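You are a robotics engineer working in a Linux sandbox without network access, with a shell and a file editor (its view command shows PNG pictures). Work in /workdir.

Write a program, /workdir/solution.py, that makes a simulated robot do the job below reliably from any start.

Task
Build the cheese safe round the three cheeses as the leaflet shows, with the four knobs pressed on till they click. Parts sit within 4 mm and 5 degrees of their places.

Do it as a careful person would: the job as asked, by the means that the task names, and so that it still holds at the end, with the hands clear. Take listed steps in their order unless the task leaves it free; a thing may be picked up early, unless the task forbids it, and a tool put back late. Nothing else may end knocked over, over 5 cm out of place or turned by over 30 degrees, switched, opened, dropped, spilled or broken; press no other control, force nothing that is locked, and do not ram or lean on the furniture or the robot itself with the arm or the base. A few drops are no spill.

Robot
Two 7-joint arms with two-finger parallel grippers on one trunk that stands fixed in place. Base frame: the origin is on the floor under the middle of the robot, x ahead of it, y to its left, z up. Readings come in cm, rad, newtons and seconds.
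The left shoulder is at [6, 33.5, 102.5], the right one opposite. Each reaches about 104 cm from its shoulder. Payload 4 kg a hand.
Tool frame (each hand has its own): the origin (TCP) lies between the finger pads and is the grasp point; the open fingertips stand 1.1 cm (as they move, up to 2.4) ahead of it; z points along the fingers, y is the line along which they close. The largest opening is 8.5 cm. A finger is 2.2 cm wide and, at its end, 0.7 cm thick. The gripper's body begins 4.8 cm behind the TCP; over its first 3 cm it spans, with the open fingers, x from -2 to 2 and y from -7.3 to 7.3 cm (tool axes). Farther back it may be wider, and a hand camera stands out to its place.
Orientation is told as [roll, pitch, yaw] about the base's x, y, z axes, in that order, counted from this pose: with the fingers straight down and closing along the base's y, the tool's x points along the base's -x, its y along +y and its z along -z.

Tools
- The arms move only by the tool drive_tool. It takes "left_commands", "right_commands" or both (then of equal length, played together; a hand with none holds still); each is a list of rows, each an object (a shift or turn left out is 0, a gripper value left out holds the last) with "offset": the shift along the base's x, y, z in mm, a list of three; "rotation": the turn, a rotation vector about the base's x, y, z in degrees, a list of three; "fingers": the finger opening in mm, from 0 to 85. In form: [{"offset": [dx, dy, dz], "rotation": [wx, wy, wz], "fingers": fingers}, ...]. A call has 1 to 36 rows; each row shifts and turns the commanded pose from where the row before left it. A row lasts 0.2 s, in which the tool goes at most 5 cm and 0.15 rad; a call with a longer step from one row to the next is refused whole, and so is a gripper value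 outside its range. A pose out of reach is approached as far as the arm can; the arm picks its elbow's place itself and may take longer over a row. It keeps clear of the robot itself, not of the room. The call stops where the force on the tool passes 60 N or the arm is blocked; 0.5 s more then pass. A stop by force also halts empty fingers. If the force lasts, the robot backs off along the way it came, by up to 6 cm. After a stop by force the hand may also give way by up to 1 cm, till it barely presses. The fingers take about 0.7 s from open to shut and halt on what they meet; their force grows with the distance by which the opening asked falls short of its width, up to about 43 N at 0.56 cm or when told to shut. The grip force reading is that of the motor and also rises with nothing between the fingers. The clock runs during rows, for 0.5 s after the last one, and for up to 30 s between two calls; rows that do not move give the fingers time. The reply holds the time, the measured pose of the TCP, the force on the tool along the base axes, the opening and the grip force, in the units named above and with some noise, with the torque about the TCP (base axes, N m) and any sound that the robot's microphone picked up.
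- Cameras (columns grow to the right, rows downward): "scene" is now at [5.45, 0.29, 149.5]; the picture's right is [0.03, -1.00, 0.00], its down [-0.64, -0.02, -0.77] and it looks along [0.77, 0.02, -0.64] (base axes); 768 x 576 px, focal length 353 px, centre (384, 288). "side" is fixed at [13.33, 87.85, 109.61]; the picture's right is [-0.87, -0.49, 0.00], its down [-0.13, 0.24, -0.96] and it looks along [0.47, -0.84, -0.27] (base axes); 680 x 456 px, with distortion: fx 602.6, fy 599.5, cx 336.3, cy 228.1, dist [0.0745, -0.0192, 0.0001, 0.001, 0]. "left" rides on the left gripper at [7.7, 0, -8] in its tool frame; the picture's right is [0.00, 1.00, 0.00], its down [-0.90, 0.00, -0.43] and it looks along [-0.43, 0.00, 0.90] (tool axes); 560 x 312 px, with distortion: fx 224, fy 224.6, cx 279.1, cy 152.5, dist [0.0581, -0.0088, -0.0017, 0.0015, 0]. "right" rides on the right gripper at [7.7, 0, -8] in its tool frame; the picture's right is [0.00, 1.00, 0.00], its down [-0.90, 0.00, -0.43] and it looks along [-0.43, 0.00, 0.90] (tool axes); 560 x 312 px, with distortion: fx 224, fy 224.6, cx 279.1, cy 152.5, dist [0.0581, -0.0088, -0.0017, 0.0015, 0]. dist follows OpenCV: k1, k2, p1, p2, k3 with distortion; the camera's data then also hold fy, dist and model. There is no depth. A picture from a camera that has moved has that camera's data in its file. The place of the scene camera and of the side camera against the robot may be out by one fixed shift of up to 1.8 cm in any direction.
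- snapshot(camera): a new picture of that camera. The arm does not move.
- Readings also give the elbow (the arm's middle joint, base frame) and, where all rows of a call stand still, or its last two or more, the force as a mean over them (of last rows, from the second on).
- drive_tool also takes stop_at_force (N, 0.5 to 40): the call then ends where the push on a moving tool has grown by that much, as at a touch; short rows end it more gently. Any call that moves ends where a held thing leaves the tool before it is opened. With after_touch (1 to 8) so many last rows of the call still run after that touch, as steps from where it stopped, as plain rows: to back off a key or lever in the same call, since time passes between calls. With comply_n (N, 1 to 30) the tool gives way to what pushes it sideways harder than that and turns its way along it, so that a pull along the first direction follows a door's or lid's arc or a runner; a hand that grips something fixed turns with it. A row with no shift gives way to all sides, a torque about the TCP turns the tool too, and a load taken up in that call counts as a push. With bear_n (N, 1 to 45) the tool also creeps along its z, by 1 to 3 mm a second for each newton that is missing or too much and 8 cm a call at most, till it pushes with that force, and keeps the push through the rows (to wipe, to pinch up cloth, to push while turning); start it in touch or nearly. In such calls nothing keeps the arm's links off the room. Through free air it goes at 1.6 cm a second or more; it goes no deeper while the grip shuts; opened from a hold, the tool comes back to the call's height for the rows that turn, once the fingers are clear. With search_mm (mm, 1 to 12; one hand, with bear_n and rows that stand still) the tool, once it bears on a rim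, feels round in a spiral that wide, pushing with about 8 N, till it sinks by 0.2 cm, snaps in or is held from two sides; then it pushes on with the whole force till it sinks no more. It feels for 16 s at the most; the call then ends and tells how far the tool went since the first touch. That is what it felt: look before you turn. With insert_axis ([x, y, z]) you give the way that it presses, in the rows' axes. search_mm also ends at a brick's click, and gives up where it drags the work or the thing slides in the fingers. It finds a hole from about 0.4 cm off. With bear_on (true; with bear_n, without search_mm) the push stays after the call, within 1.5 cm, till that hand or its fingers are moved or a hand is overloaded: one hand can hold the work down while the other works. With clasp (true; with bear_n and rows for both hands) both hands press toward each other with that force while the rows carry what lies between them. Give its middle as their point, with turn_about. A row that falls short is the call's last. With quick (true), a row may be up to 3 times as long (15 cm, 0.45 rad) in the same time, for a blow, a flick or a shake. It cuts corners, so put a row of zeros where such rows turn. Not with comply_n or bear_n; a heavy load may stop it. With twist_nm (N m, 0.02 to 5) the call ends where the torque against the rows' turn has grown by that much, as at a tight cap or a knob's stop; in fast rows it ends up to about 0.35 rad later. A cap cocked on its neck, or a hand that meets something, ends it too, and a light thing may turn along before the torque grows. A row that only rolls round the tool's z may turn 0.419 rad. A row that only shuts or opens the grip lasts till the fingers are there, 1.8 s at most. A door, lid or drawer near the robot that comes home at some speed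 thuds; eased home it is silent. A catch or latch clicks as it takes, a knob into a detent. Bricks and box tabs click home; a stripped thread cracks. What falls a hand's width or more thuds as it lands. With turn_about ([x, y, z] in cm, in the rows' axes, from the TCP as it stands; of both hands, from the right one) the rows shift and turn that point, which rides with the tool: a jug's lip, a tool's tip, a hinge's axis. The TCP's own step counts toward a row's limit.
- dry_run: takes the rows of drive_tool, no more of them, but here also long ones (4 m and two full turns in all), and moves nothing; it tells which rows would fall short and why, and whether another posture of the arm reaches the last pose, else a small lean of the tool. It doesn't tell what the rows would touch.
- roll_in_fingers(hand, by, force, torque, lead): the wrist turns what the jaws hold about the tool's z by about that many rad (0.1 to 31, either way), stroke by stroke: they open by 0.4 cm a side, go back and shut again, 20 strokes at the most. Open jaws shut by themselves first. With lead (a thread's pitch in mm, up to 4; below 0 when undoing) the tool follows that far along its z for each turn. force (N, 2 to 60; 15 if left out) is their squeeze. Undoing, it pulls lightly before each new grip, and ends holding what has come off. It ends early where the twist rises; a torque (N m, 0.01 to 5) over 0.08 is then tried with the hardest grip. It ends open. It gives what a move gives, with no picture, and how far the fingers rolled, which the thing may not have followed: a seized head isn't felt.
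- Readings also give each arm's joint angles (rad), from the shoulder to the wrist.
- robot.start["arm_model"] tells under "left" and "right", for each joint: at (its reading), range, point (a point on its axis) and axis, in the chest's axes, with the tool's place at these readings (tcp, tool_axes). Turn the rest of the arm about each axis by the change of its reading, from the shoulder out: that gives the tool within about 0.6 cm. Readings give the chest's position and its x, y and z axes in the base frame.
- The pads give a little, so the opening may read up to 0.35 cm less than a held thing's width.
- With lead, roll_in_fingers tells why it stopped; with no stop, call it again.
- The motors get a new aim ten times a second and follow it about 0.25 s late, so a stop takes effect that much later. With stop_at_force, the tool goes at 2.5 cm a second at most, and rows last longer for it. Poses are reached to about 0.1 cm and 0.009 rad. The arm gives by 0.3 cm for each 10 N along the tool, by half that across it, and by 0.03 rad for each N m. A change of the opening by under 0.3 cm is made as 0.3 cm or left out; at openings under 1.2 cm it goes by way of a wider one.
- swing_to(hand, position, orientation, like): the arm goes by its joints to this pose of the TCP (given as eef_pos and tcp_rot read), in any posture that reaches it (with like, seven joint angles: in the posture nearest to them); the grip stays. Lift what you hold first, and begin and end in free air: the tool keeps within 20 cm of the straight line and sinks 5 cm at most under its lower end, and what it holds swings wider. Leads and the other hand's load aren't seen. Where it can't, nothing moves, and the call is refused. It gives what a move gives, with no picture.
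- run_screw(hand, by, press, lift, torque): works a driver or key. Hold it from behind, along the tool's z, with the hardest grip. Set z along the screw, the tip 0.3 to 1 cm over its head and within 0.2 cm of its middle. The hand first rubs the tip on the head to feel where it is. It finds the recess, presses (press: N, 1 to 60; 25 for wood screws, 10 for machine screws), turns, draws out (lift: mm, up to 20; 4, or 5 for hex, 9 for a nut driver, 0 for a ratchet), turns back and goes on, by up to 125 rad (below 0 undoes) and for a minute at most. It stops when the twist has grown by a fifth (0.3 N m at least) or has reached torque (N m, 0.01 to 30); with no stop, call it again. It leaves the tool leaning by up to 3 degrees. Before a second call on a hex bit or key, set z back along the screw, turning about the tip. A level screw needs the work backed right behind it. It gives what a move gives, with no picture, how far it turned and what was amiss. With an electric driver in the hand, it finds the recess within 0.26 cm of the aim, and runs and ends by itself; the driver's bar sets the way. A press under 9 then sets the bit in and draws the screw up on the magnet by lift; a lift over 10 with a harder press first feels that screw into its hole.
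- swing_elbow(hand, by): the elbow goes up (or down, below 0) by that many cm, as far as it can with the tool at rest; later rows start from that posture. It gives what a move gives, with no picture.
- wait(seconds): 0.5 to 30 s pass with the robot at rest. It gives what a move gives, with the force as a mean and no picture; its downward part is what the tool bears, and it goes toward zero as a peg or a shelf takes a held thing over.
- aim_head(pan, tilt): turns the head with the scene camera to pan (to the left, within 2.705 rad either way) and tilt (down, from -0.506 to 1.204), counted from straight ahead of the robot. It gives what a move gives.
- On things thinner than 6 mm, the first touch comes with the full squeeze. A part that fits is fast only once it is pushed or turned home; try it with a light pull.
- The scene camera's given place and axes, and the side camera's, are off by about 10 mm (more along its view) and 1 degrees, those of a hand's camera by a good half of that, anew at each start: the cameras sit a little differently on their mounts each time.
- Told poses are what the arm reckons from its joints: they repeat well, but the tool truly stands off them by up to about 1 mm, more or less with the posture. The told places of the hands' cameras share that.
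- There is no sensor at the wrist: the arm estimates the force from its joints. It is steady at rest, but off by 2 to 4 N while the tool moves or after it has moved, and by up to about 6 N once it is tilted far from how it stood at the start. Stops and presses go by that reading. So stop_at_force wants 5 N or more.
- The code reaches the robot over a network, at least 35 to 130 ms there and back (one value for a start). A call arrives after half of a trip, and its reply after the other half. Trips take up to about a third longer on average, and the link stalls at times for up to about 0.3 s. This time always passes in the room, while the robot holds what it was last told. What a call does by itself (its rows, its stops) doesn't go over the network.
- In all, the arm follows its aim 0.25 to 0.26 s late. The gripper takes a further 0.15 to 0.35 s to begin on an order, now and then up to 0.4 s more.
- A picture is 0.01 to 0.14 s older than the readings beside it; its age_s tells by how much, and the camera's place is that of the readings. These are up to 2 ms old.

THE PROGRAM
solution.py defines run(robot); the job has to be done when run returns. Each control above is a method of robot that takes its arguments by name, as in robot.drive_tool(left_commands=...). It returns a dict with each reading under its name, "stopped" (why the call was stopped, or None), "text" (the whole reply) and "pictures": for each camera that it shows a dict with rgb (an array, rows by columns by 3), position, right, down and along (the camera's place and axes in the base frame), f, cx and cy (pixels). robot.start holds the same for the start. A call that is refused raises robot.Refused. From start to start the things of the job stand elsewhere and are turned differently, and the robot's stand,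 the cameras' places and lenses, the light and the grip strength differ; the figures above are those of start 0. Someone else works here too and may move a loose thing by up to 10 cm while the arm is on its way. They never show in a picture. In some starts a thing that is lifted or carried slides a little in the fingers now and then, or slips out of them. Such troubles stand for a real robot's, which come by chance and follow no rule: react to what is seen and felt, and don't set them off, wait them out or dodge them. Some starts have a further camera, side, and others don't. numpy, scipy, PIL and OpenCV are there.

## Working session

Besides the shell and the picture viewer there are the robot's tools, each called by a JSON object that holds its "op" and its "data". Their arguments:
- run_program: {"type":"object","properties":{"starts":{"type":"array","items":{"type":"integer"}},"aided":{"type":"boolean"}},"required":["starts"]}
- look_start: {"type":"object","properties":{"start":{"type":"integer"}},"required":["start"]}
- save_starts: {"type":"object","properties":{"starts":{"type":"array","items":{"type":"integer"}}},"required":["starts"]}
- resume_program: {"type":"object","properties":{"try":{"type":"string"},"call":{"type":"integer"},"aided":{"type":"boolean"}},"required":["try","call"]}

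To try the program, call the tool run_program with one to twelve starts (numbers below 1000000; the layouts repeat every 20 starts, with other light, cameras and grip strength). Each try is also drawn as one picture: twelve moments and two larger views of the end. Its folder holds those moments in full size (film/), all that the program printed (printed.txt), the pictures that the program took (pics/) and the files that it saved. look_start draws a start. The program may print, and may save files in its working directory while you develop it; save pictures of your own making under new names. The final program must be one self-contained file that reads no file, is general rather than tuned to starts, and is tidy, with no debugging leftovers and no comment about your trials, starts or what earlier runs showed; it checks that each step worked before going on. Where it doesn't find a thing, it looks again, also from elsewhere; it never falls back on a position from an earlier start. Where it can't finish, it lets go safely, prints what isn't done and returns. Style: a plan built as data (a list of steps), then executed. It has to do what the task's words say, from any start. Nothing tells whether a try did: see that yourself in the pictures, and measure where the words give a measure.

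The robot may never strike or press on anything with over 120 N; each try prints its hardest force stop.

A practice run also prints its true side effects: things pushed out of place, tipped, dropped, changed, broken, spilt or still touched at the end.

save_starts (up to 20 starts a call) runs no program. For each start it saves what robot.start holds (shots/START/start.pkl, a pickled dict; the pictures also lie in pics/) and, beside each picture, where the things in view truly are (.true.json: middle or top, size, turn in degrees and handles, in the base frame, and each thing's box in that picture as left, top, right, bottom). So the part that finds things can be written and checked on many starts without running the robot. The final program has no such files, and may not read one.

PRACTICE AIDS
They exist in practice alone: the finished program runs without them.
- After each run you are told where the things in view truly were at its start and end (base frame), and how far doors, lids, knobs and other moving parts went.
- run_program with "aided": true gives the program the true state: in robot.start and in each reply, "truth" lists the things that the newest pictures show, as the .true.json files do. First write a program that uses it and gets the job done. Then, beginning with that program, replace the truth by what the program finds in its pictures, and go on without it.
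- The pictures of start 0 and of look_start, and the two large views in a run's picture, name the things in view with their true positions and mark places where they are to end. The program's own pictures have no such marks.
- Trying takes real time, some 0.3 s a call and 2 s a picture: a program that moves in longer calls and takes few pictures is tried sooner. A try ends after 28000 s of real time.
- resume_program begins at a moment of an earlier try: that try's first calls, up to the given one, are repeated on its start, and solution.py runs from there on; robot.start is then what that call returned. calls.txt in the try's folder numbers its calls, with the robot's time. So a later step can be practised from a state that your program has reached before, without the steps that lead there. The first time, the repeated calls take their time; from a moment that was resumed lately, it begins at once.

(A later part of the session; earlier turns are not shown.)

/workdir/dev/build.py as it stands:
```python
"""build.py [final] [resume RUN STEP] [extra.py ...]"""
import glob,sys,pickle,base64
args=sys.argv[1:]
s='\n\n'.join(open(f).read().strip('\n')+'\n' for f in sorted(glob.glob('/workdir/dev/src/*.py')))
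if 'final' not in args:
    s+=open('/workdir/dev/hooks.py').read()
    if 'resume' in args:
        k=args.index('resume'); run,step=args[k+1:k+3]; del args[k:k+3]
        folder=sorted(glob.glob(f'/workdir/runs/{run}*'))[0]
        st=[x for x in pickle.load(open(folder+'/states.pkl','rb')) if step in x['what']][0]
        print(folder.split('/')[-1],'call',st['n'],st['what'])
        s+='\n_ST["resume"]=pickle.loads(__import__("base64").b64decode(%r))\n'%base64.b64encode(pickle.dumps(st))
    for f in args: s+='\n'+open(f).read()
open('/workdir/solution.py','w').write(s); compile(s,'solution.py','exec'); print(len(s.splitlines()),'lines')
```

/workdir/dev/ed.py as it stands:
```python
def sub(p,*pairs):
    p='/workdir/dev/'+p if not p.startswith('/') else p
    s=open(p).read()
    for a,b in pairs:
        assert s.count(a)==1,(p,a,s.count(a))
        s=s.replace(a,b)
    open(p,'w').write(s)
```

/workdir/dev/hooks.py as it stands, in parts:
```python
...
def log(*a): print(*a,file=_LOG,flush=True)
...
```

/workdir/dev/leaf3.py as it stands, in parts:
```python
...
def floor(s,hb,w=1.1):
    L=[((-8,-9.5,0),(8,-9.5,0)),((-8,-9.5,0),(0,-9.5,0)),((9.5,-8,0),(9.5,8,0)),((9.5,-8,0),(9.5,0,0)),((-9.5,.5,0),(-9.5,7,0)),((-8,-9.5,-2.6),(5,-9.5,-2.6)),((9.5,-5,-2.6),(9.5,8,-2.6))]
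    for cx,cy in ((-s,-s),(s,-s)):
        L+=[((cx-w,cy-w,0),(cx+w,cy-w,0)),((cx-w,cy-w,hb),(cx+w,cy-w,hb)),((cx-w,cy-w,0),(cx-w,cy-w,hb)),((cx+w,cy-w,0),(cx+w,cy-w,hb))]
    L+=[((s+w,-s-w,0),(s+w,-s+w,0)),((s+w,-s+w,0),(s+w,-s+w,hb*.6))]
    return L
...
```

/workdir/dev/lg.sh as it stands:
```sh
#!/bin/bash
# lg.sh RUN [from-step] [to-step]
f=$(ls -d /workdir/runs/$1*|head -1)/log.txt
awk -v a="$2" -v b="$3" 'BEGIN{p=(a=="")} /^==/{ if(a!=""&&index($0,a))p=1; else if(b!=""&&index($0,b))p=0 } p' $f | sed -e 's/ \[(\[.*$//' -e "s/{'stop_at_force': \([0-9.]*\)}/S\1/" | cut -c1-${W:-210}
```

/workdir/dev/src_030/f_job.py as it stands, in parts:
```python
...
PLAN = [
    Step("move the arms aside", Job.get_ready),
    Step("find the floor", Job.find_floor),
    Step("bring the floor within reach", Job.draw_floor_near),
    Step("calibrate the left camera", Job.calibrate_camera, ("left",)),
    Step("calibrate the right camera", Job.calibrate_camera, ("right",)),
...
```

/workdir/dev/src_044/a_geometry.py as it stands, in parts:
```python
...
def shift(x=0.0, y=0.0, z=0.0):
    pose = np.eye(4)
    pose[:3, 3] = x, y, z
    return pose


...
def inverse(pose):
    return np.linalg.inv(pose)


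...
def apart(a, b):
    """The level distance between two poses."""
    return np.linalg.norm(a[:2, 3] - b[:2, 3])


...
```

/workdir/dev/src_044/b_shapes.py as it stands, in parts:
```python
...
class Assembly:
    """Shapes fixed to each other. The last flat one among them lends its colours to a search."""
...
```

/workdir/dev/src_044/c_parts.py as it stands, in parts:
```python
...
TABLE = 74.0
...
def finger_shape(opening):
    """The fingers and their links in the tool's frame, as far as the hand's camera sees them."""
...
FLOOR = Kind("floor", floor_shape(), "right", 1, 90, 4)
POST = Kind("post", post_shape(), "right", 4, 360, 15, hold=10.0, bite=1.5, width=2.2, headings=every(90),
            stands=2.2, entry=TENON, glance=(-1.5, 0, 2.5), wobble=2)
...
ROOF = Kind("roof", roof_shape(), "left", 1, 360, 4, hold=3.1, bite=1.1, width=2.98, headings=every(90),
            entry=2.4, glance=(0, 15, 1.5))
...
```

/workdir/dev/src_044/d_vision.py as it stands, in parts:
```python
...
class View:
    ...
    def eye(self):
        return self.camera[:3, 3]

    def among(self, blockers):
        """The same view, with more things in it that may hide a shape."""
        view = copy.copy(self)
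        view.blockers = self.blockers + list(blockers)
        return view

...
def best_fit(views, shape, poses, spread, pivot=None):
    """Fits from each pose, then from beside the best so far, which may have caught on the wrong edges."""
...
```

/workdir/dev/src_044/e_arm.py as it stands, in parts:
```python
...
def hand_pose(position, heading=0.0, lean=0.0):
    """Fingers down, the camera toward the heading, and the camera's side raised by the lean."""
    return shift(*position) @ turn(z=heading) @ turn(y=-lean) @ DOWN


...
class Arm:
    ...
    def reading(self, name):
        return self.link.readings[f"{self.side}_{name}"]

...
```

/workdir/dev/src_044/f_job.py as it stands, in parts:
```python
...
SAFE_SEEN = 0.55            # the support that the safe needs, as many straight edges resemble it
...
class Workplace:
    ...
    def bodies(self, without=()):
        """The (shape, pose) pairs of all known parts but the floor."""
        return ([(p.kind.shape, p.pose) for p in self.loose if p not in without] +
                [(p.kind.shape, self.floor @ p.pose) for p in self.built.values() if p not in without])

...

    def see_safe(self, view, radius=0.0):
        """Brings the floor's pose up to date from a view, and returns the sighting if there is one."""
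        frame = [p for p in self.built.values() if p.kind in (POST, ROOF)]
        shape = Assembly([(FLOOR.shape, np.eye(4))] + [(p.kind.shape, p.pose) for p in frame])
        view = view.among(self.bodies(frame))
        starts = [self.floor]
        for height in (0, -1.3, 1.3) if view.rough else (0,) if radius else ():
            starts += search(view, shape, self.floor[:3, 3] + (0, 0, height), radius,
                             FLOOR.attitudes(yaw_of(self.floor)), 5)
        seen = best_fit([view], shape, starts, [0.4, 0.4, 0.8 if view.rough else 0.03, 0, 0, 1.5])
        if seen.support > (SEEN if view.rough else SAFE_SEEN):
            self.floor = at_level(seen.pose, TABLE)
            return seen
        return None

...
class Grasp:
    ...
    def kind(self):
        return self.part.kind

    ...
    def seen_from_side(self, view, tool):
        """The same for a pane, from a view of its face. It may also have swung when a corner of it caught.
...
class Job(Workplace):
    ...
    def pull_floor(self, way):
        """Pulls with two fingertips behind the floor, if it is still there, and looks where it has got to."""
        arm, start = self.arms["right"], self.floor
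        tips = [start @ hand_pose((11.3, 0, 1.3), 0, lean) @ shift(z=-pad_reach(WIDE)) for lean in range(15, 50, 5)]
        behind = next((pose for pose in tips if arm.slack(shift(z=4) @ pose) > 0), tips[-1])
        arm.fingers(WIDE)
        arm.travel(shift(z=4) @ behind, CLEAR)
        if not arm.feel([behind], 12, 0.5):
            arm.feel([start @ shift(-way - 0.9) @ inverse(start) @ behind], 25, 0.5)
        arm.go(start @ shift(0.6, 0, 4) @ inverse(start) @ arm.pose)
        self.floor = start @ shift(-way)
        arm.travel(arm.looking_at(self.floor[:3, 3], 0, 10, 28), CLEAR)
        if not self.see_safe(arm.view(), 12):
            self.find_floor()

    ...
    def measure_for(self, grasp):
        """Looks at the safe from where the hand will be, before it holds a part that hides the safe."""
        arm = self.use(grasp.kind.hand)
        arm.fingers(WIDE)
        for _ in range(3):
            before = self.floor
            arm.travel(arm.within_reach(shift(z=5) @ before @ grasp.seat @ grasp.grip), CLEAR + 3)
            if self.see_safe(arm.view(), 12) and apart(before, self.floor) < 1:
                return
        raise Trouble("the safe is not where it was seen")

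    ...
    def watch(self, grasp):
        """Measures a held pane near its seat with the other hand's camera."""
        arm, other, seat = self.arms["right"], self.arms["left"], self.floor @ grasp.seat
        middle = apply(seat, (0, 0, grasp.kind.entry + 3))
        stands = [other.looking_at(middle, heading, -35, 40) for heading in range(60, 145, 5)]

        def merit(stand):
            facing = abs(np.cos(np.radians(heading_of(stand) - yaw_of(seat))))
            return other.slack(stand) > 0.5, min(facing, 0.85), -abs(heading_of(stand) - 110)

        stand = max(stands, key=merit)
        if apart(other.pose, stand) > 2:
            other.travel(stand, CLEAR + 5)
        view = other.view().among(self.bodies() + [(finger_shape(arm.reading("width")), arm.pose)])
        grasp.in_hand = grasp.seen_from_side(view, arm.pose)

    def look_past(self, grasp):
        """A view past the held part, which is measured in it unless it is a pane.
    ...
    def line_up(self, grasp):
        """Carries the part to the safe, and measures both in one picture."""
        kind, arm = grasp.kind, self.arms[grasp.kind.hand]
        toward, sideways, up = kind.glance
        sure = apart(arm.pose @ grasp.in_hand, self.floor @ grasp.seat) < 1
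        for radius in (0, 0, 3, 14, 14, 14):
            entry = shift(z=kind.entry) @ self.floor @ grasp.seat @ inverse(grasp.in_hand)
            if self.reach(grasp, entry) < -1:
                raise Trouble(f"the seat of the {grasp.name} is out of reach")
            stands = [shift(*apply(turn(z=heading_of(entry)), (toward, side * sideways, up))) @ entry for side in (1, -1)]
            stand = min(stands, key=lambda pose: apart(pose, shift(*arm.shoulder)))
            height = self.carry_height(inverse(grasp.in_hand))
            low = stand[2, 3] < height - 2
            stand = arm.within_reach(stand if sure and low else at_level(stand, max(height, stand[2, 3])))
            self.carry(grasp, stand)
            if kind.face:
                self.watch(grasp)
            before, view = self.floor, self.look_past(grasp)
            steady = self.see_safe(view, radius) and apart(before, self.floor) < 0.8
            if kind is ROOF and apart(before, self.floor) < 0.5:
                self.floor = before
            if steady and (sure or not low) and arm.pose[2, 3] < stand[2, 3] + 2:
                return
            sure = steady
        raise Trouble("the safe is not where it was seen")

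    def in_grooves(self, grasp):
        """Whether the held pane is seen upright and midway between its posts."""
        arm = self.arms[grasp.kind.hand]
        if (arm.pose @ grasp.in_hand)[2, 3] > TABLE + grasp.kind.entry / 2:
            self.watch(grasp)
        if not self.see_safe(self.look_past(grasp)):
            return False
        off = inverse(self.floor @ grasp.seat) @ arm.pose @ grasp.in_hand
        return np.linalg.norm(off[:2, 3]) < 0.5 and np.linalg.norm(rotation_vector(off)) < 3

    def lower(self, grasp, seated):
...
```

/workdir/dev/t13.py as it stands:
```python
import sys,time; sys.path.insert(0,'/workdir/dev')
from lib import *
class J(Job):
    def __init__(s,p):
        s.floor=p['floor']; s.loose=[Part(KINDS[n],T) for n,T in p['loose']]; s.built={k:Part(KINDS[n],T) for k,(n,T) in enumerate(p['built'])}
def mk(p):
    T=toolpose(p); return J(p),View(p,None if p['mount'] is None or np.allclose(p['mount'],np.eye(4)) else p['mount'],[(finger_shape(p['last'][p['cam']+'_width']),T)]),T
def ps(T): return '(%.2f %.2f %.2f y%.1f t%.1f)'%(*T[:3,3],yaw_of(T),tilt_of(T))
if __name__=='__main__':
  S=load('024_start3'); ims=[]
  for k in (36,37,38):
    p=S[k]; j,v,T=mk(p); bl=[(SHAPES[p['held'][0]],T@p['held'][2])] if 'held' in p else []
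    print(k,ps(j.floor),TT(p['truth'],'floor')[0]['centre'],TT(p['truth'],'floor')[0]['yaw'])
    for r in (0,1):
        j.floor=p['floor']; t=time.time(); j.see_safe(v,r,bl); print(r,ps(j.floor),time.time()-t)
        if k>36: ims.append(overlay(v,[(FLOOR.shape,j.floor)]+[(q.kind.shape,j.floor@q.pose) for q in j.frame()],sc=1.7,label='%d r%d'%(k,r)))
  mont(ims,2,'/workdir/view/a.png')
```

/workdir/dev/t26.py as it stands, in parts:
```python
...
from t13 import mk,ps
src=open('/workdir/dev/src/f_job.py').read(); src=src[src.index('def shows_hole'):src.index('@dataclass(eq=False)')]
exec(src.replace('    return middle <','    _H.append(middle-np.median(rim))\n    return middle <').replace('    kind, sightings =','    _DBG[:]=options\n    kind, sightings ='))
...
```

View /workdir/view/a.png

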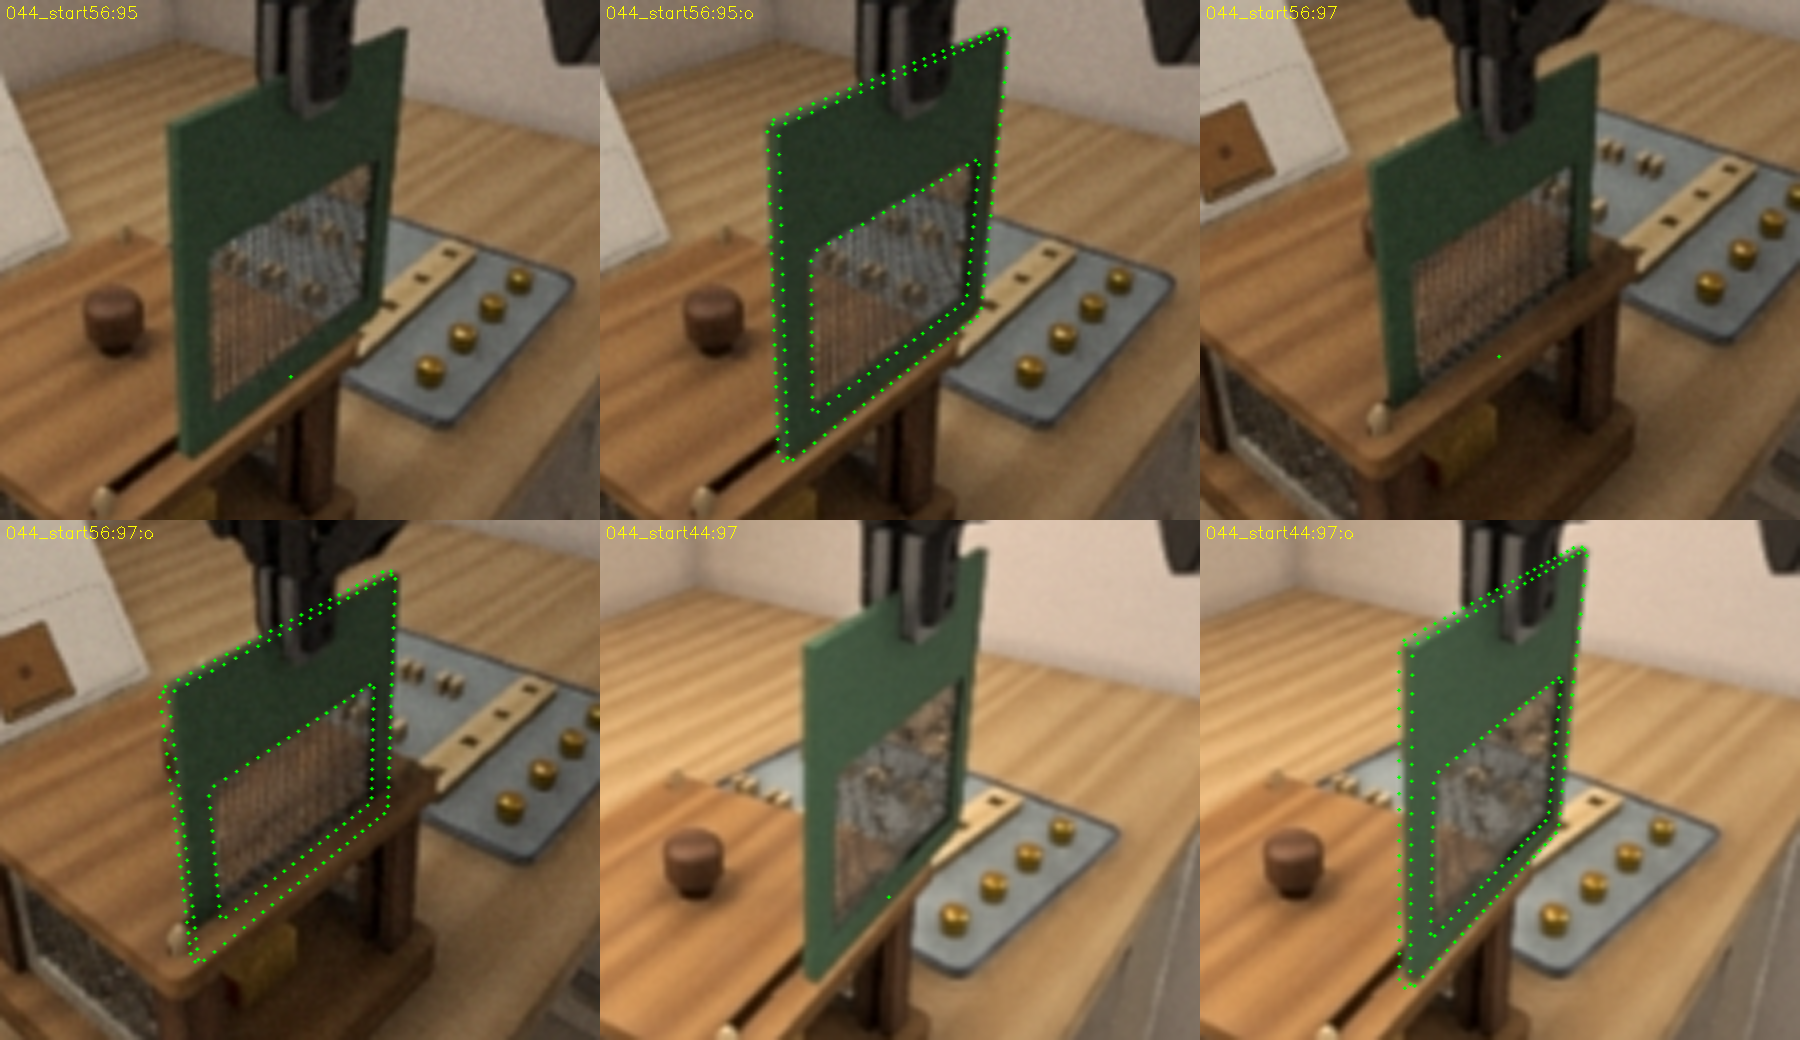

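```bash
cd /workdir; python3 dev/t44.py 044_start42 044_start45 044_start46 044_start48 044_start52 044_start54 044_start55 | cut -c1-120
```

```text
42 62 pane [-0.09  0.02 -0.14 |  0.6] 0.83 [-0.01 -0.04 -0.14 |  0.7] 0.82 safe 0.70 [0.04 0.14 0.1 ]
42 64 pane [-0.08  0.00 -0.15 |  0.7] 0.77 [-0.01 -0.04 -0.12 |  0.8] 0.77 safe 0.69 [0.04 0.09 0.17]
42 70 pane [-0.13  0.02 -0.11 |  0.4] 0.75 [-0.02  0.04 -0.16 |  0.8] 0.73 safe 0.70 [-0.01  0.11  0.33]
42 72 pane [-0.10 -0.01 -0.09 |  0.3] 0.78 [ 0.10  0.02 -0.19 |  0.5] 0.75 safe 0.71 [-0.01  0.18  0.3 ]
42 81 pane [-0.08 -0.02 -0.15 |  0.1] 0.82 [-0.02 -0.05 -0.09 |  0.3] 0.82 safe 0.73 [0.08 0.07 0.25]
42 83 pane [-0.07 -0.00 -0.14 |  0.6] 0.80 [-0.01 -0.03 -0.08 |  0.8] 0.81 safe 0.70 [0.07 0.04 0.27]
42 94 door [-0.19  0.11  0.09 |  0.3] 0.58 [-0.11  0.15  0.03 |  0.2] 0.58 safe 0.77 [-0.05  0.12 -0.03]
42 96 door [-0.00  0.00  0.01 | -0.5] 0.60 [ 0.11  0.00 -0.03 | -0.7] 0.60 safe 0.78 [0.01 0.08 0.01]
45 60 pane [ 0.07 -0.05  0.03 |  0.5] 0.78 [-0.00 -0.03 -0.06 |  0.2] 0.79 safe 0.72 [-0.08 -0.09 -0.3 ]
45 62 pane [ 0.09 -0.05  0.08 |  0.5] 0.76 [-0.04 -0.03 -0.01 |  0.3] 0.75 safe 0.72 [-0.05 -0.13 -0.33]
45 68 pane [ 0.22  0.13 -0.03 | -0.2] 0.84 [ 0.08  0.00 -0.04 | -0.3] 0.86 safe 0.78 [ 0.01 -0.1  -0.19]
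45 70 pane [ 0.31  0.04 -0.13 | -0.4] 0.79 [ 0.11 -0.00 -0.05 | -0.4] 0.81 safe 0.78 [-0.01 -0.13 -0.23]
45 76 pane [ 0.09  0.00  0.12 |  0.3] 0.87 [ 0.00  0.01  0.01 |  0.0] 0.86 safe 0.77 [-0.06 -0.08 -0.22]
45 78 pane [ 0.10 -0.00  0.11 |  0.5] 0.82 [-0.03  0.02 -0.02 |  0.1] 0.81 safe 0.74 [-0.08 -0.11 -0.29]
45 89 door [-0.07 -0.08  0.22 |  0.0] 0.64 [-0.03 -0.01  0.17 |  0.2] 0.64 safe 0.82 [-0.06 -0.16 -0.18]
45 91 door [-0.19 -0.04  0.20 |  0.1] 0.64 [-0.02 -0.01  0.25 |  0.0] 0.65 safe 0.80 [-0.03 -0.18 -0.12]
46 61 pane [-0.15 -0.02  0.12 | -0.1] 0.87 [-0.03 -0.05 -0.02 | -0.1] 0.87 safe 0.81 [-0.14  0.17 -0.04]
46 63 pane [-0.14 -0.02  0.16 | -0.1] 0.84 [-0.04 -0.04  0.03 | -0.0] 0.83 safe 0.76 [-0.17  0.14  0.04]
46 69 pane [-0.06 -0.05  0.09 |  0.1] 0.85 [ 0.06  0.01 -0.05 | -0.0] 0.86 safe 0.78 [-0.03  0.01 -0.11]
46 71 pane [-0.13 -0.01  0.20 |  0.2] 0.82 [ 0.04  0.03 -0.00 | -0.2] 0.81 safe 0.78 [-0.08  0.11 -0.06]
46 77 pane [-0.14  0.02  0.11 |  0.4] 0.87 [ 0.04 -0.00  0.05 |  0.5] 0.87 safe 0.77 [-0.07  0.19  0.05]
46 79 pane [-0.08  0.02  0.12 |  0.4] 0.85 [ 0.08 -0.00  0.03 |  0.4] 0.85 safe 0.74 [-0.1   0.19  0.05]
46 90 door [-0.03  0.03  0.03 |  0.5] 0.71 [-0.08  0.01 -0.00 |  0.5] 0.70 safe 0.80 [-0.01 -0.04  0.23]
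46 92 door [-0.05  0.04  0.08 |  0.2] 0.71 [-0.02  0.01  0.05 |  0.1] 0.71 safe 0.77 [-0.03  0.02  0.07]
48 64 pane [ 0.08 -0.03 -0.02 | -0.3] 0.87 [-0.01 -0.04 -0.09 | -0.1] 0.86 safe 0.81 [-0.04 -0.1   0.19]
48 66 pane [ 0.06 -0.04  0.07 | -0.2] 0.83 [-0.03 -0.04 -0.01 | -0.0] 0.83 safe 0.80 [-0.07 -0.14  0.2 ]
48 72 pane [ 0.07  0.05  0.11 | -0.6] 0.86 [-0.00 -0.04  0.07 | -0.2] 0.83 safe 0.81 [-0.   -0.22  0.35]
48 74 pane [ 0.03  0.05  0.09 | -0.5] 0.82 [-0.07  0.02  0.08 | -0.2] 0.82 safe 0.82 [ 0.01 -0.17  0.28]
48 80 pane [ 0.12  0.00  0.13 |  0.1] 0.84 [ 0.02  0.04  0.05 |  0.5] 0.85 safe 0.81 [-0.09 -0.14  0.39]
48 82 pane [ 0.13 -0.01  0.09 |  0.1] 0.83 [ 0.10  0.01 -0.01 |  0.4] 0.83 safe 0.77 [-0.08 -0.07  0.21]
48 93 door [ 0.12  0.06  0.13 |  0.2] 0.75 [ 0.04  0.00  0.06 |  0.3] 0.73 safe 0.85 [-0.09 -0.14  0.18]
48 95 door [ 0.20  0.01  0.10 |  0.2] 0.70 [ 0.10 -0.02  0.08 |  0.4] 0.70 safe 0.82 [-0.06 -0.15  0.3 ]
52 65 pane [ 0.08 -0.05  0.18 | -0.4] 0.84 [ 0.06 -0.01  0.06 | -0.1] 0.84 safe 0.69 [-0.16 -0.02  0.26]
52 67 pane [ 0.03 -0.08  0.24 | -0.4] 0.77 [ 0.02 -0.02  0.11 |  0.2] 0.78 safe 0.69 [-0.18 -0.1   0.45]
52 73 pane [ 0.18  0.06  0.15 | -0.4] 0.71 [ 0.00  0.05  0.03 | -0.1] 0.71 safe 0.69 [-0.19 -0.22  0.37]
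52 75 pane [ 0.18  0.02  0.15 | -0.5] 0.73 [-0.01  0.01 -0.01 | -0.5] 0.72 safe 0.70 [-0.18 -0.26  0.39]
52 81 pane [ 0.21 -0.03  0.07 | -0.2] 0.83 [ 0.13  0.05 -0.08 |  0.3] 0.82 safe 0.70 [-0.23 -0.1   0.44]
52 83 pane [ 0.19 -0.04  0.13 | -0.3] 0.79 [ 0.21  0.03 -0.09 |  0.3] 0.79 safe 0.68 [-0.25 -0.01  0.35]
52 94 door [ 0.31  0.17  0.02 | -0.2] 0.65 [ 0.05  0.23 -0.03 |  0.2] 0.65 safe 0.74 [-0.22 -0.18  0.27]
52 96 door [ 0.33  0.07  0.11 | -0.5] 0.70 [ 0.12  0.12  0.02 | -0.3] 0.72 safe 0.74 [-0.22 -0.18  0.31]
54 62 pane [ 0.16 -0.06  0.11 | -0.5] 0.86 [ 0.04 -0.08 -0.04 | -0.2] 0.85 safe 0.77 [-0.15 -0.08  0.4 ]
54 64 pane [ 0.07 -0.05  0.11 | -0.1] 0.72 [-0.02 -0.07 -0.05 |  0.4] 0.72 safe 0.74 [-0.19 -0.12  0.39]
54 70 pane [-0.09 -0.03  0.05 |  0.4] 0.86 [ 0.00 -0.01  0.03 |  0.2] 0.87 safe 0.79 [-0.12 -0.08  0.31]
54 72 pane [-0.02 -0.01  0.16 | -0.7] 0.86 [ 0.04  0.01  0.09 | -0.5] 0.86 safe 0.78 [-0.12 -0.09  0.33]
54 78 pane [ 0.13 -0.04 -0.02 | -0.6] 0.86 [ 0.01 -0.04 -0.11 | -0.3] 0.86 safe 0.76 [-0.08 -0.06  0.25]
54 80 pane [ 0.11 -0.06  0.02 | -0.5] 0.79 [ 0.06 -0.04 -0.06 | -0.4] 0.80 safe 0.73 [-0.08 -0.03  0.14]
54 91 door [ 0.01  0.03 -0.07 |  0.3] 0.71 [ 0.06 -0.04 -0.06 | -0.2] 0.68 safe 0.75 [-0.04 -0.1   0.32]
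54 93 door [-0.02  0.00  0.07 |  0.6] 0.61 [-0.03 -0.03  0.02 |  0.2] 0.62 safe 0.75 [-0.05 -0.04  0.3 ]
55 64 pane [-0.23 -0.02  0.21 | -0.0] 0.85 [-0.03 -0.02  0.05 |  0.0] 0.84 safe 0.73 [-0.27  0.2  -0.11]
55 66 pane [-0.21 -0.03  0.25 | -0.2] 0.78 [-0.03 -0.02  0.10 | -0.2] 0.78 safe 0.75 [-0.26  0.19 -0.12]
55 75 pane [ 0.00 -0.02  0.21 | -0.0] 0.78 [-0.06  0.06 -0.03 | -0.3] 0.77 safe 0.78 [-0.37 -0.05 -0.13]
55 77 pane [-0.05  0.02  0.31 | -0.0] 0.77 [ 0.00  0.03 -0.07 | -0.6] 0.76 safe 0.80 [-0.39 -0.02 -0.25]
55 83 pane [-0.13 -0.04  0.17 |  0.1] 0.84 [-0.03  0.00 -0.13 |  0.3] 0.85 safe 0.79 [-0.38  0.09  0.03]
55 85 pane [-0.11 -0.05  0.22 |  0.1] 0.82 [ 0.01  0.01 -0.07 |  0.4] 0.81 safe 0.77 [-0.38  0.08  0.04]
55 96 door [ 0.12  0.00  0.21 |  0.4] 0.66 [ 0.05  0.13 -0.06 | -0.1] 0.64 safe 0.80 [-0.46 -0.06 -0.11]
55 98 door [ 0.20 -0.00  0.28 |  0.1] 0.76 [ 0.08  0.03 -0.02 | -0.1] 0.75 safe 0.77 [-0.44 -0.14 -0.03]
[0.14  0.063 0.141 0.08  0.365 0.364] [0.329 0.205 0.308 0.247 0.711 0.83 ] [ 0.017  0.003  0.107 -0.017  0.055  0.052]
```

```bash
cd /workdir/dev; cat > /tmp/e.py <<'E'
import sys; sys.path.insert(0,'/workdir/dev')
from ed import sub
sub('src/f_job.py',
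('''    def see_safe(self, view, radius=0.0):
        """Brings the floor's pose up to date from a view, and returns the sighting if there is one."""
        frame = [p for p in self.built.values() if p.kind in (POST, ROOF)]
        shape = Assembly([(FLOOR.shape, np.eye(4))] + [(p.kind.shape, p.pose) for p in frame])
        view = view.among(self.bodies(frame))
        starts = [self.floor]
''','''    def safe_in(self, view):
        """The shape of the safe's frame, and the view with all else that may hide it."""
        frame = [p for p in self.built.values() if p.kind in (POST, ROOF)]
        shape = Assembly([(FLOOR.shape, np.eye(4))] + [(p.kind.shape, p.pose) for p in frame])
        return shape, view.among(self.bodies(frame))

    def anchored(self, view):
        """The view, its camera turned so that it shows the safe where that is known to stand."""
        shape, view = self.safe_in(view)
        seen = best_fit([view], shape, [self.floor], [0.03, 0.03, 0.1, 0.4, 0.4, 0.4], view.camera)
        if seen.support > SAFE_SEEN:
            view.camera = self.floor @ inverse(seen.pose) @ view.camera
        return view.camera

    def see_safe(self, view, radius=0.0):
        """Brings the floor's pose up to date from a view, and returns the sighting if there is one."""
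        shape, view = self.safe_in(view)
        starts = [self.floor]
'''),
('''    def anchored(self, view):
        """The view, its camera turned so that it shows the safe where that is known to stand."""
        shape, view = self.safe_in(view)
        seen = best_fit([view], shape, [self.floor], [0.03, 0.03, 0.1, 0.4, 0.4, 0.4], view.camera)
        if seen.support > SAFE_SEEN:
            view.camera = self.floor @ inverse(seen.pose) @ view.camera
        return view.camera
''','''    def true_camera(self, view):
        """A view's camera, turned so that it shows the safe where that is known to stand."""
        shape, view = self.safe_in(view)
        seen = best_fit([view], shape, [self.floor], [0.03, 0.03, 0.1, 0.4, 0.4, 0.4], view.camera)
        return self.floor @ inverse(seen.pose) @ view.camera if seen.support > SAFE_SEEN else view.camera
'''),
('''        view = other.view().among(self.bodies() + [(finger_shape(arm.reading("width")), arm.pose)])
        grasp.in_hand = grasp.seen_from_side(view, arm.pose)
''','''        view = other.view().among([(finger_shape(arm.reading("width")), arm.pose)])
        view.camera = self.true_camera(view.among([(grasp.kind.shape, arm.pose @ grasp.in_hand)]))
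        grasp.in_hand = grasp.seen_from_side(view.among(self.bodies()), arm.pose)
'''),
('''            if kind.face:
                self.watch(grasp)
            before, view = self.floor, self.look_past(grasp)
            steady = self.see_safe(view, radius) and apart(before, self.floor) < 0.8
''','''            before = self.floor
            steady = self.see_safe(self.look_past(grasp), radius) and apart(before, self.floor) < 0.8
            if kind.face:
                self.watch(grasp)
'''),
('''        if (arm.pose @ grasp.in_hand)[2, 3] > TABLE + grasp.kind.entry / 2:
            self.watch(grasp)
        if not self.see_safe(self.look_past(grasp)):
            return False
''','''        if not self.see_safe(self.look_past(grasp)):
            return False
        if (arm.pose @ grasp.in_hand)[2, 3] > TABLE + grasp.kind.entry / 2:
            self.watch(grasp)
'''),
('hand_pose((11.3, 0, 1.3), 0, lean)','hand_pose((11.9, 0, 1.3), 0, lean)'),
('shift(-way - 0.9)','shift(-way - 1.5)'),
)
E
python3 /tmp/e.py; cat > x_miss.py <<'E'
# practice harness: the first try of each pane is mis-aimed
PLAN[:]=PLAN[:[s.what for s in PLAN].index('slide in the door')+1]
_lower=Job.lower; _done=set()
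def _lw(self,grasp,seated):
    if grasp.kind.face and grasp.name not in _done:
        _done.add(grasp.name); S=self.floor@grasp.seat; m=_MISS[grasp.name]; log('  INJECT',m)
        seated=S@shift(*m)@inverse(S)@seated
    r=_lower(self,grasp,seated); log('  lower ->',r); return r
Job.lower=_lw
E
echo "_MISS={'left panel':(0,0.7),'back panel':(0.5,0),'right panel':(0,-1.3),'door':(0,0.7)}" > /tmp/m1.py; cd ..; python3 dev/build.py resume 044_start42 "left panel" /tmp/m1.py dev/x_miss.py
```

```text
044_start42 call 408 slide in the left panel
2010 lines
```

{"op": "resume_program", "data": {"try": "044_start42", "call": 408, "aided": true}}

```text
start 42: the program ran to its end; ended at 1026 s after 324 calls; force stops 0; side effects: none; picture: runs/045_start42/film.png
truly, at the start (base frame, cm): cheese safe floor middle [62.1, 5.4, 75.3], turned -89.0 degrees; grooved post middle [55.3, -21.0, 81.4], turned -90.0 degrees; grooved post middle [55.3, -26.2, 81.4], turned 0.0 degrees; grooved post middle [55.2, -31.4, 81.4], turned -90.0 degrees; grooved post middle [55.2, -36.6, 81.4], turned 0.0 degrees; gauze panel middle [61.3, -28.8, 79.3], turned -90.0 degrees; gauze panel middle [65.3, -28.8, 79.3], turned -90.0 degrees; gauze panel middle [69.3, -28.9, 79.3], turned -90.0 degrees; sliding gauze door middle [73.6, -28.9, 81.1], turned -90.0 degrees; small camembert middle [48.8, 42.6, 75.7], turned 15.0 degrees; blue cheese wedge middle [50.8, 35.1, 76.0], turned 15.0 degrees; waxed gouda block middle [52.5, 28.4, 75.7], turned 15.0 degrees; cheese safe roof middle [65.8, 39.5, 76.5], turned -75.0 degrees; brass knob middle [49.1, -21.0, 75.4], turned -90.0 degrees; brass knob middle [49.0, -26.2, 75.4], turned -90.0 degrees; brass knob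 middle [49.0, -31.4, 75.4], turned -90.0 degrees
truly, at the end (base frame, cm): cheese safe floor middle [52.5, 5.3, 75.3], turned -89.0 degrees; grooved post middle [59.9, -1.8, 81.9], turned -89.0 degrees; grooved post middle [59.6, 12.7, 81.9], turned 1.0 degrees; grooved post middle [45.4, -2.0, 81.9], turned -179.0 degrees; grooved post middle [45.2, 12.4, 81.9], turned 91.0 degrees; gauze panel middle [52.4, 12.6, 81.5], turned -179.0 degrees; gauze panel middle [59.7, 5.4, 81.5], turned -89.0 degrees; gauze panel middle [52.6, -1.9, 81.5], turned -179.0 degrees; sliding gauze door middle [45.3, 5.1, 83.3], turned -89.0 degrees; small camembert middle [54.9, 8.2, 77.9], turned 15.0 degrees; blue cheese wedge middle [55.0, 1.9, 78.2], turned 1.0 degrees; waxed gouda block middle [49.1, 5.3, 77.9], turned 91.0 degrees; cheese safe roof middle [52.5, 5.3, 88.7], turned -89.0 degrees; brass knob middle [49.6, -20.9, 75.4], turned -90.0 degrees; brass knob middle [49.5, -26.1, 75.4], turned -90.0 degrees; brass knob middle [49.5, -31.3, 75.4], turned -91.0 degrees
The cheese safe is built.
```

```bash
cd /workdir; W=200 dev/lg.sh 045 | grep -v "^    squeeze\|choose\| near \|twoview"
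```

```text
== slide in the left panel  (call 408, 298 s real)
    #418 t584 r S12 [61.33, -28.79, 85.35] F [1.4, 1.0, 0.9] w 1.72 0.1  
  p2 safe True (52.47 5.39 74.00 y0.9 t0.0) 0.82 0.82 0.82 0.82 0.82
  p3 side [-0.02 -0.06 -0.19 | 0.0 0.6 0.0] 0.82 0.82 0.82 0.82 0.82 -> [-0.00 0.00 -0.00 | -0.0 0.0 -0.0]
  INJECT (0, 0.7)
    #444 t620 r S8.0 [52.75, 12.7, 96.02] F [-2.7, 0.9, 5.6] w 0.49 40.3  
  lower -> False
  p4 safe True (52.50 5.40 74.00 y0.9 t0.0) 0.84 0.84 0.84 0.84 0.83
  p5 side [-0.11 -0.06 -0.30 | -0.0 12.0 -0.0] 0.86 0.86 0.86 0.86 0.86 -> [-0.00 0.00 -0.00 | -0.0 11.9 -0.0]
    #458 t641 r S8.0 [52.62, 12.62, 95.5] F [0.3, 1.3, -0.6] w 0.49 40.3  
  p6 safe True (52.47 5.38 74.00 y0.8 t0.0) 0.86 0.85 0.85 0.85 0.85
  p7 side [-0.15 -0.02 -0.22 | 0.0 0.2 0.0] 0.86 0.86 0.86 0.86 0.86 -> [-0.00 0.00 -0.00 | -0.0 11.9 -0.0]
  p7 grooves True [-0.01 0.03 8.04 | -0.2 -0.1 0.1]
    #463 t651 r S8.0 [52.63, 12.64, 87.37] F [0.1, 0.9, -0.4] w 0.49 40.0  
  p8 safe True (52.46 5.39 74.00 y0.9 t0.0) 0.80 0.80 0.80 0.80 0.80
  p8 grooves True [-0.01 0.13 -0.09 | 0.2 -0.1 0.0]
  lower -> True
  p9 safe True (52.47 5.39 74.00 y0.8 t0.0) 0.82 0.82 0.82 0.82 0.82
  p9 inspect [-0.04 0.50 0.03 | 0.0 0.0 -0.1] 0.96
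== slide in the back panel  (call 474, 373 s real)
    #477 t672 r {'hand': 'right', 'by': 2.3355902265506074} [60.84, -14.16, 93.54] F [0.5, 1.3, -1.4] w 1.72 0.1  
    #484 t680 r S12 [65.38, -28.96, 85.35] F [1.0, 1.9, 0.4] w 1.72 0.0  
  p12 safe True (52.50 5.44 74.00 y0.8 t0.0) 0.83 0.83 0.83 0.83 0.83
  p13 side [0.00 0.01 -0.14 | 0.0 0.5 -0.0] 0.77 0.76 0.76 0.76 0.76 -> [0.00 -0.00 0.00 | 0.0 0.0 0.0]
  INJECT (0.5, 0)
    #505 t710 r S8.0 [60.26, 5.23, 97.56] F [-1.1, 0.8, 2.1] w 0.49 40.1 stopped in row 16 (right hand): the force on the tool changed by as much as was asked; the commanded pose now lies on the row's
    #506 t712 r S8.0 [60.31, 5.2, 97.56] F [-0.5, 0.9, 1.7] w 0.49 40.1 stopped in row 8 (right hand): the force on the tool changed by as much as was asked; the commanded pose now lies on the row's l
  lower -> False
  p14 safe True (52.47 5.42 74.00 y0.8 t0.0) 0.81 0.81 0.81 0.81 0.81
  p15 side [-0.03 0.00 -0.14 | 0.0 0.1 -0.0] 0.74 0.74 0.74 0.74 0.73 -> [0.00 -0.00 0.00 | 0.0 0.0 0.0]
    #518 t729 r S8.0 [59.7, 5.19, 95.55] F [1.0, 1.1, -0.8] w 0.49 40.0  
  p16 safe True (52.55 5.43 74.00 y0.9 t0.0) 0.85 0.85 0.85 0.85 0.85
  p17 side [0.12 0.03 -0.20 | -0.0 -0.1 0.0] 0.76 0.76 0.75 0.75 0.75 -> [0.00 -0.00 0.00 | 0.0 0.0 0.0]
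  p17 grooves True [-0.04 -0.03 7.97 | 0.1 -0.1 0.1]
    #523 t739 r S8.0 [59.68, 5.24, 87.59] F [1.0, 0.2, 1.9] w 0.49 40.6  
  p18 safe True (52.56 5.42 74.00 y0.9 t0.0) 0.86 0.86 0.86 0.86 0.86
  p18 grooves True [-0.07 0.06 -0.01 | 0.2 -0.1 -0.3]
  lower -> True
  p19 safe True (52.53 5.43 74.00 y0.9 t0.0) 0.85 0.85 0.85 0.85 0.85
  p19 inspect [0.02 -0.00 0.02 | 0.0 0.0 -0.5] 0.98
== slide in the right panel  (call 534, 447 s real)
    #542 t765 r S12 [69.34, -28.77, 85.28] F [-0.2, 1.6, 1.0] w 1.65 0.0  
    #549 t772 r  [69.34, -28.71, 87.84] F [-0.6, 0.8, -1.6] w 0.0 34.8 stopped in row 4 (right hand): the held thing left the tool; the commanded pose is now the measured one {'stopped in row 4 (right
  TROUBLE Trouble('the right hand lost its part')
  SLIP right panel tool (69.35 -28.72 87.85 y-90.5 t0.4) picked (69.39 -28.81 74.43 y-0.5 t0.1)
  TRUTH
== slide in the right panel  (call 560, 467 s real)
    #566 t791 r S12 [69.6, -28.8, 85.29] F [0.8, 0.3, -0.2] w 1.72 0.2  
  p25 safe True (52.55 5.40 74.00 y0.8 t0.0) 0.80 0.79 0.79 0.79 0.79
  p26 side [-0.02 -0.01 0.04 | 0.0 -0.2 -0.0] 0.83 0.83 0.83 0.83 0.83 -> [-0.00 0.00 -0.00 | 0.0 -0.0 -0.0]
  INJECT (0, -1.3)
    #589 t823 r S8.0 [51.4, -1.84, 96.59] F [1.9, 1.3, 0.5] w 0.49 39.7 stopped in row 23 (right hand): the force on the tool changed by as much as was asked; the commanded pose now lies on the row's 
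    #590 t826 r S8.0 [51.34, -1.86, 95.92] F [4.6, 1.6, 5.9] w 0.49 40.2  
  lower -> False
  p27 safe True (52.56 5.41 74.00 y0.8 t0.0) 0.82 0.82 0.82 0.82 0.82
  p28 side [0.10 -0.02 -0.21 | 0.0 -13.8 -0.0] 0.82 0.82 0.82 0.82 0.82 -> [0.00 0.00 0.00 | -0.0 -13.8 0.0]
    #605 t846 r S8.0 [52.22, -1.8, 95.29] F [1.0, 1.2, -0.3] w 0.49 40.9  
  p29 safe True (52.56 5.39 74.00 y0.8 t0.0) 0.79 0.79 0.79 0.79 0.78
  p30 side [0.23 -0.07 -0.25 | -0.0 -0.6 0.0] 0.80 0.80 0.80 0.80 0.80 -> [0.00 0.00 0.00 | -0.0 -13.8 0.0]
  p30 grooves True [-0.01 -0.00 8.00 | 0.0 0.1 -0.2]
    #610 t856 r S8.0 [52.24, -1.78, 87.23] F [1.7, 0.8, 0.7] w 0.49 39.6  
  p31 safe True (52.63 5.36 74.00 y1.0 t0.0) 0.83 0.81 0.81 0.81 0.81
  p31 grooves True [-0.08 -0.06 -0.10 | 0.2 0.1 -0.4]
  lower -> True
  p32 safe True (52.56 5.41 74.00 y0.8 t0.0) 0.75 0.75 0.75 0.75 0.74
  p32 inspect [-0.05 0.52 0.03 | 0.0 0.0 -0.4] 0.98
== put on the roof  (call 621, 543 s real)
  p33 safe True (52.40 5.37 74.00 y1.0 t0.0) 0.72 0.72 0.72 0.72 0.72
    #637 t893 l S12 [65.56, 39.52, 78.4] F [-0.1, -0.2, -0.3] w 4.85 0.0  
  p36 held [-0.04 -0.10 -0.00 | 0.1 -0.2 -0.3] 0.87 0.87
  p36 safe True (52.46 5.31 74.00 y1.0 t0.0) 0.78 0.78 0.77 0.77 0.77
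    #658 t918 l S8.0 [52.51, 5.5, 92.53] F [-0.2, -0.7, -3.3] w 3.0 42.7  
    #659 t921 l S8.0 [52.54, 5.38, 90.85] F [0.2, 0.7, -2.3] w 3.0 42.4  
  lower -> True
  p37 safe True (52.41 5.32 74.00 y0.9 t0.0) 0.85 0.85 0.85 0.85 0.85
  p37 inspect [0.00 -0.00 0.02 | 0.0 0.0 0.0] 0.91
== slide in the door  (call 665, 584 s real)
    #675 t942 r S12 [74.2, -28.82, 88.66] F [0.1, 0.5, 0.1] w 2.28 0.1  
  p40 safe True (52.51 5.34 74.00 y0.9 t0.0) 0.84 0.84 0.84 0.84 0.84
  p41 side [-0.04 0.09 1.08 | -0.0 0.1 0.0] 0.66 0.62 0.62 0.62 0.61 -> [-0.00 0.00 1.08 | 0.0 -0.0 -0.0]
  INJECT (0, 0.7)
    #699 t974 r S8.0 [45.35, 5.9, 103.04] F [0.1, 0.7, -1.6] w 0.49 40.3 stopped in row 17 (right hand): the force on the tool changed by as much as was asked; the commanded pose now lies on the row's
    #700 t977 r S8.0 [45.32, 5.86, 102.57] F [0.1, 0.8, -2.0] w 0.49 39.4 stopped in row 11 (right hand): the force on the tool changed by as much as was asked; the commanded pose now lies on the row'
    #701 t979 r S8.0 [45.31, 6.0, 102.44] F [0.7, 1.4, -1.8] w 0.49 40.1 stopped in row 8 (right hand): the force on the tool changed by as much as was asked; the commanded pose now lies on the row's 
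  lower -> False
  p42 safe True (52.53 5.30 74.00 y0.9 t0.0) 0.84 0.84 0.84 0.84 0.84
  p43 side [-0.15 0.13 -0.07 | -0.0 7.1 0.0] 0.61 0.61 0.61 0.60 0.60 -> [0.13 0.00 1.07 | -0.0 7.0 0.0]
    #716 t999 r S8.0 [45.33, 5.39, 101.07] F [0.8, 1.3, 0.6] w 0.49 39.8  
  p44 safe True (52.52 5.32 74.00 y1.0 t0.0) 0.84 0.83 0.83 0.83 0.83
  p45 side [0.11 0.01 -0.17 | -0.0 -0.6 -0.0] 0.62 0.62 0.62 0.62 0.62 -> [0.13 0.00 1.07 | -0.0 7.0 0.0]
  p45 grooves True [0.09 0.07 9.21 | 0.3 -0.2 -0.3]
    #721 t1010 r S8.0 [45.35, 5.42, 91.86] F [1.6, 0.6, 0.3] w 0.49 40.4  
  p46 safe True (52.52 5.31 74.00 y0.7 t0.0) 0.87 0.87 0.84 0.83 0.82
  p46 grooves True [0.06 -0.06 -0.02 | -0.2 -0.1 0.0]
  lower -> True
  p47 safe True (52.51 5.34 74.00 y0.7 t0.0) 0.85 0.83 0.83 0.83 0.82
  p47 inspect [-0.02 -0.06 0.01 | 0.0 0.0 -0.0] 0.95
elbows 35.1 38.39 calls 732 real 686
```

```bash
cd /workdir; cat > dev/x_miss2.py <<'E'
# practice harness: the first try of some parts is mis-aimed
_MISS={'back left post':(0.4,0),'back right post':(0.2,0.2),'front left post':(0,-0.8),'camembert':(0.6,0),'blue cheese wedge':(0,-0.6),'gouda block':(-0.5,0.3),
       'roof':(0.3,0.4),'back left knob':(0.4,0),'back right knob':(0,0.8),'front left knob':(0.2,0.2)}
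_lower=Job.lower; _done=set()
def _lw(self,grasp,seated):
    if grasp.name in _MISS and grasp.name not in _done:
        _done.add(grasp.name); m=_MISS[grasp.name]; log('  INJECT',m)
        seated=self.floor@shift(*m)@inverse(self.floor)@seated
    r=_lower(self,grasp,seated); log('  lower ->',r); return r
Job.lower=_lw
E
python3 dev/build.py dev/x_miss2.py
```

```text
2007 lines
```

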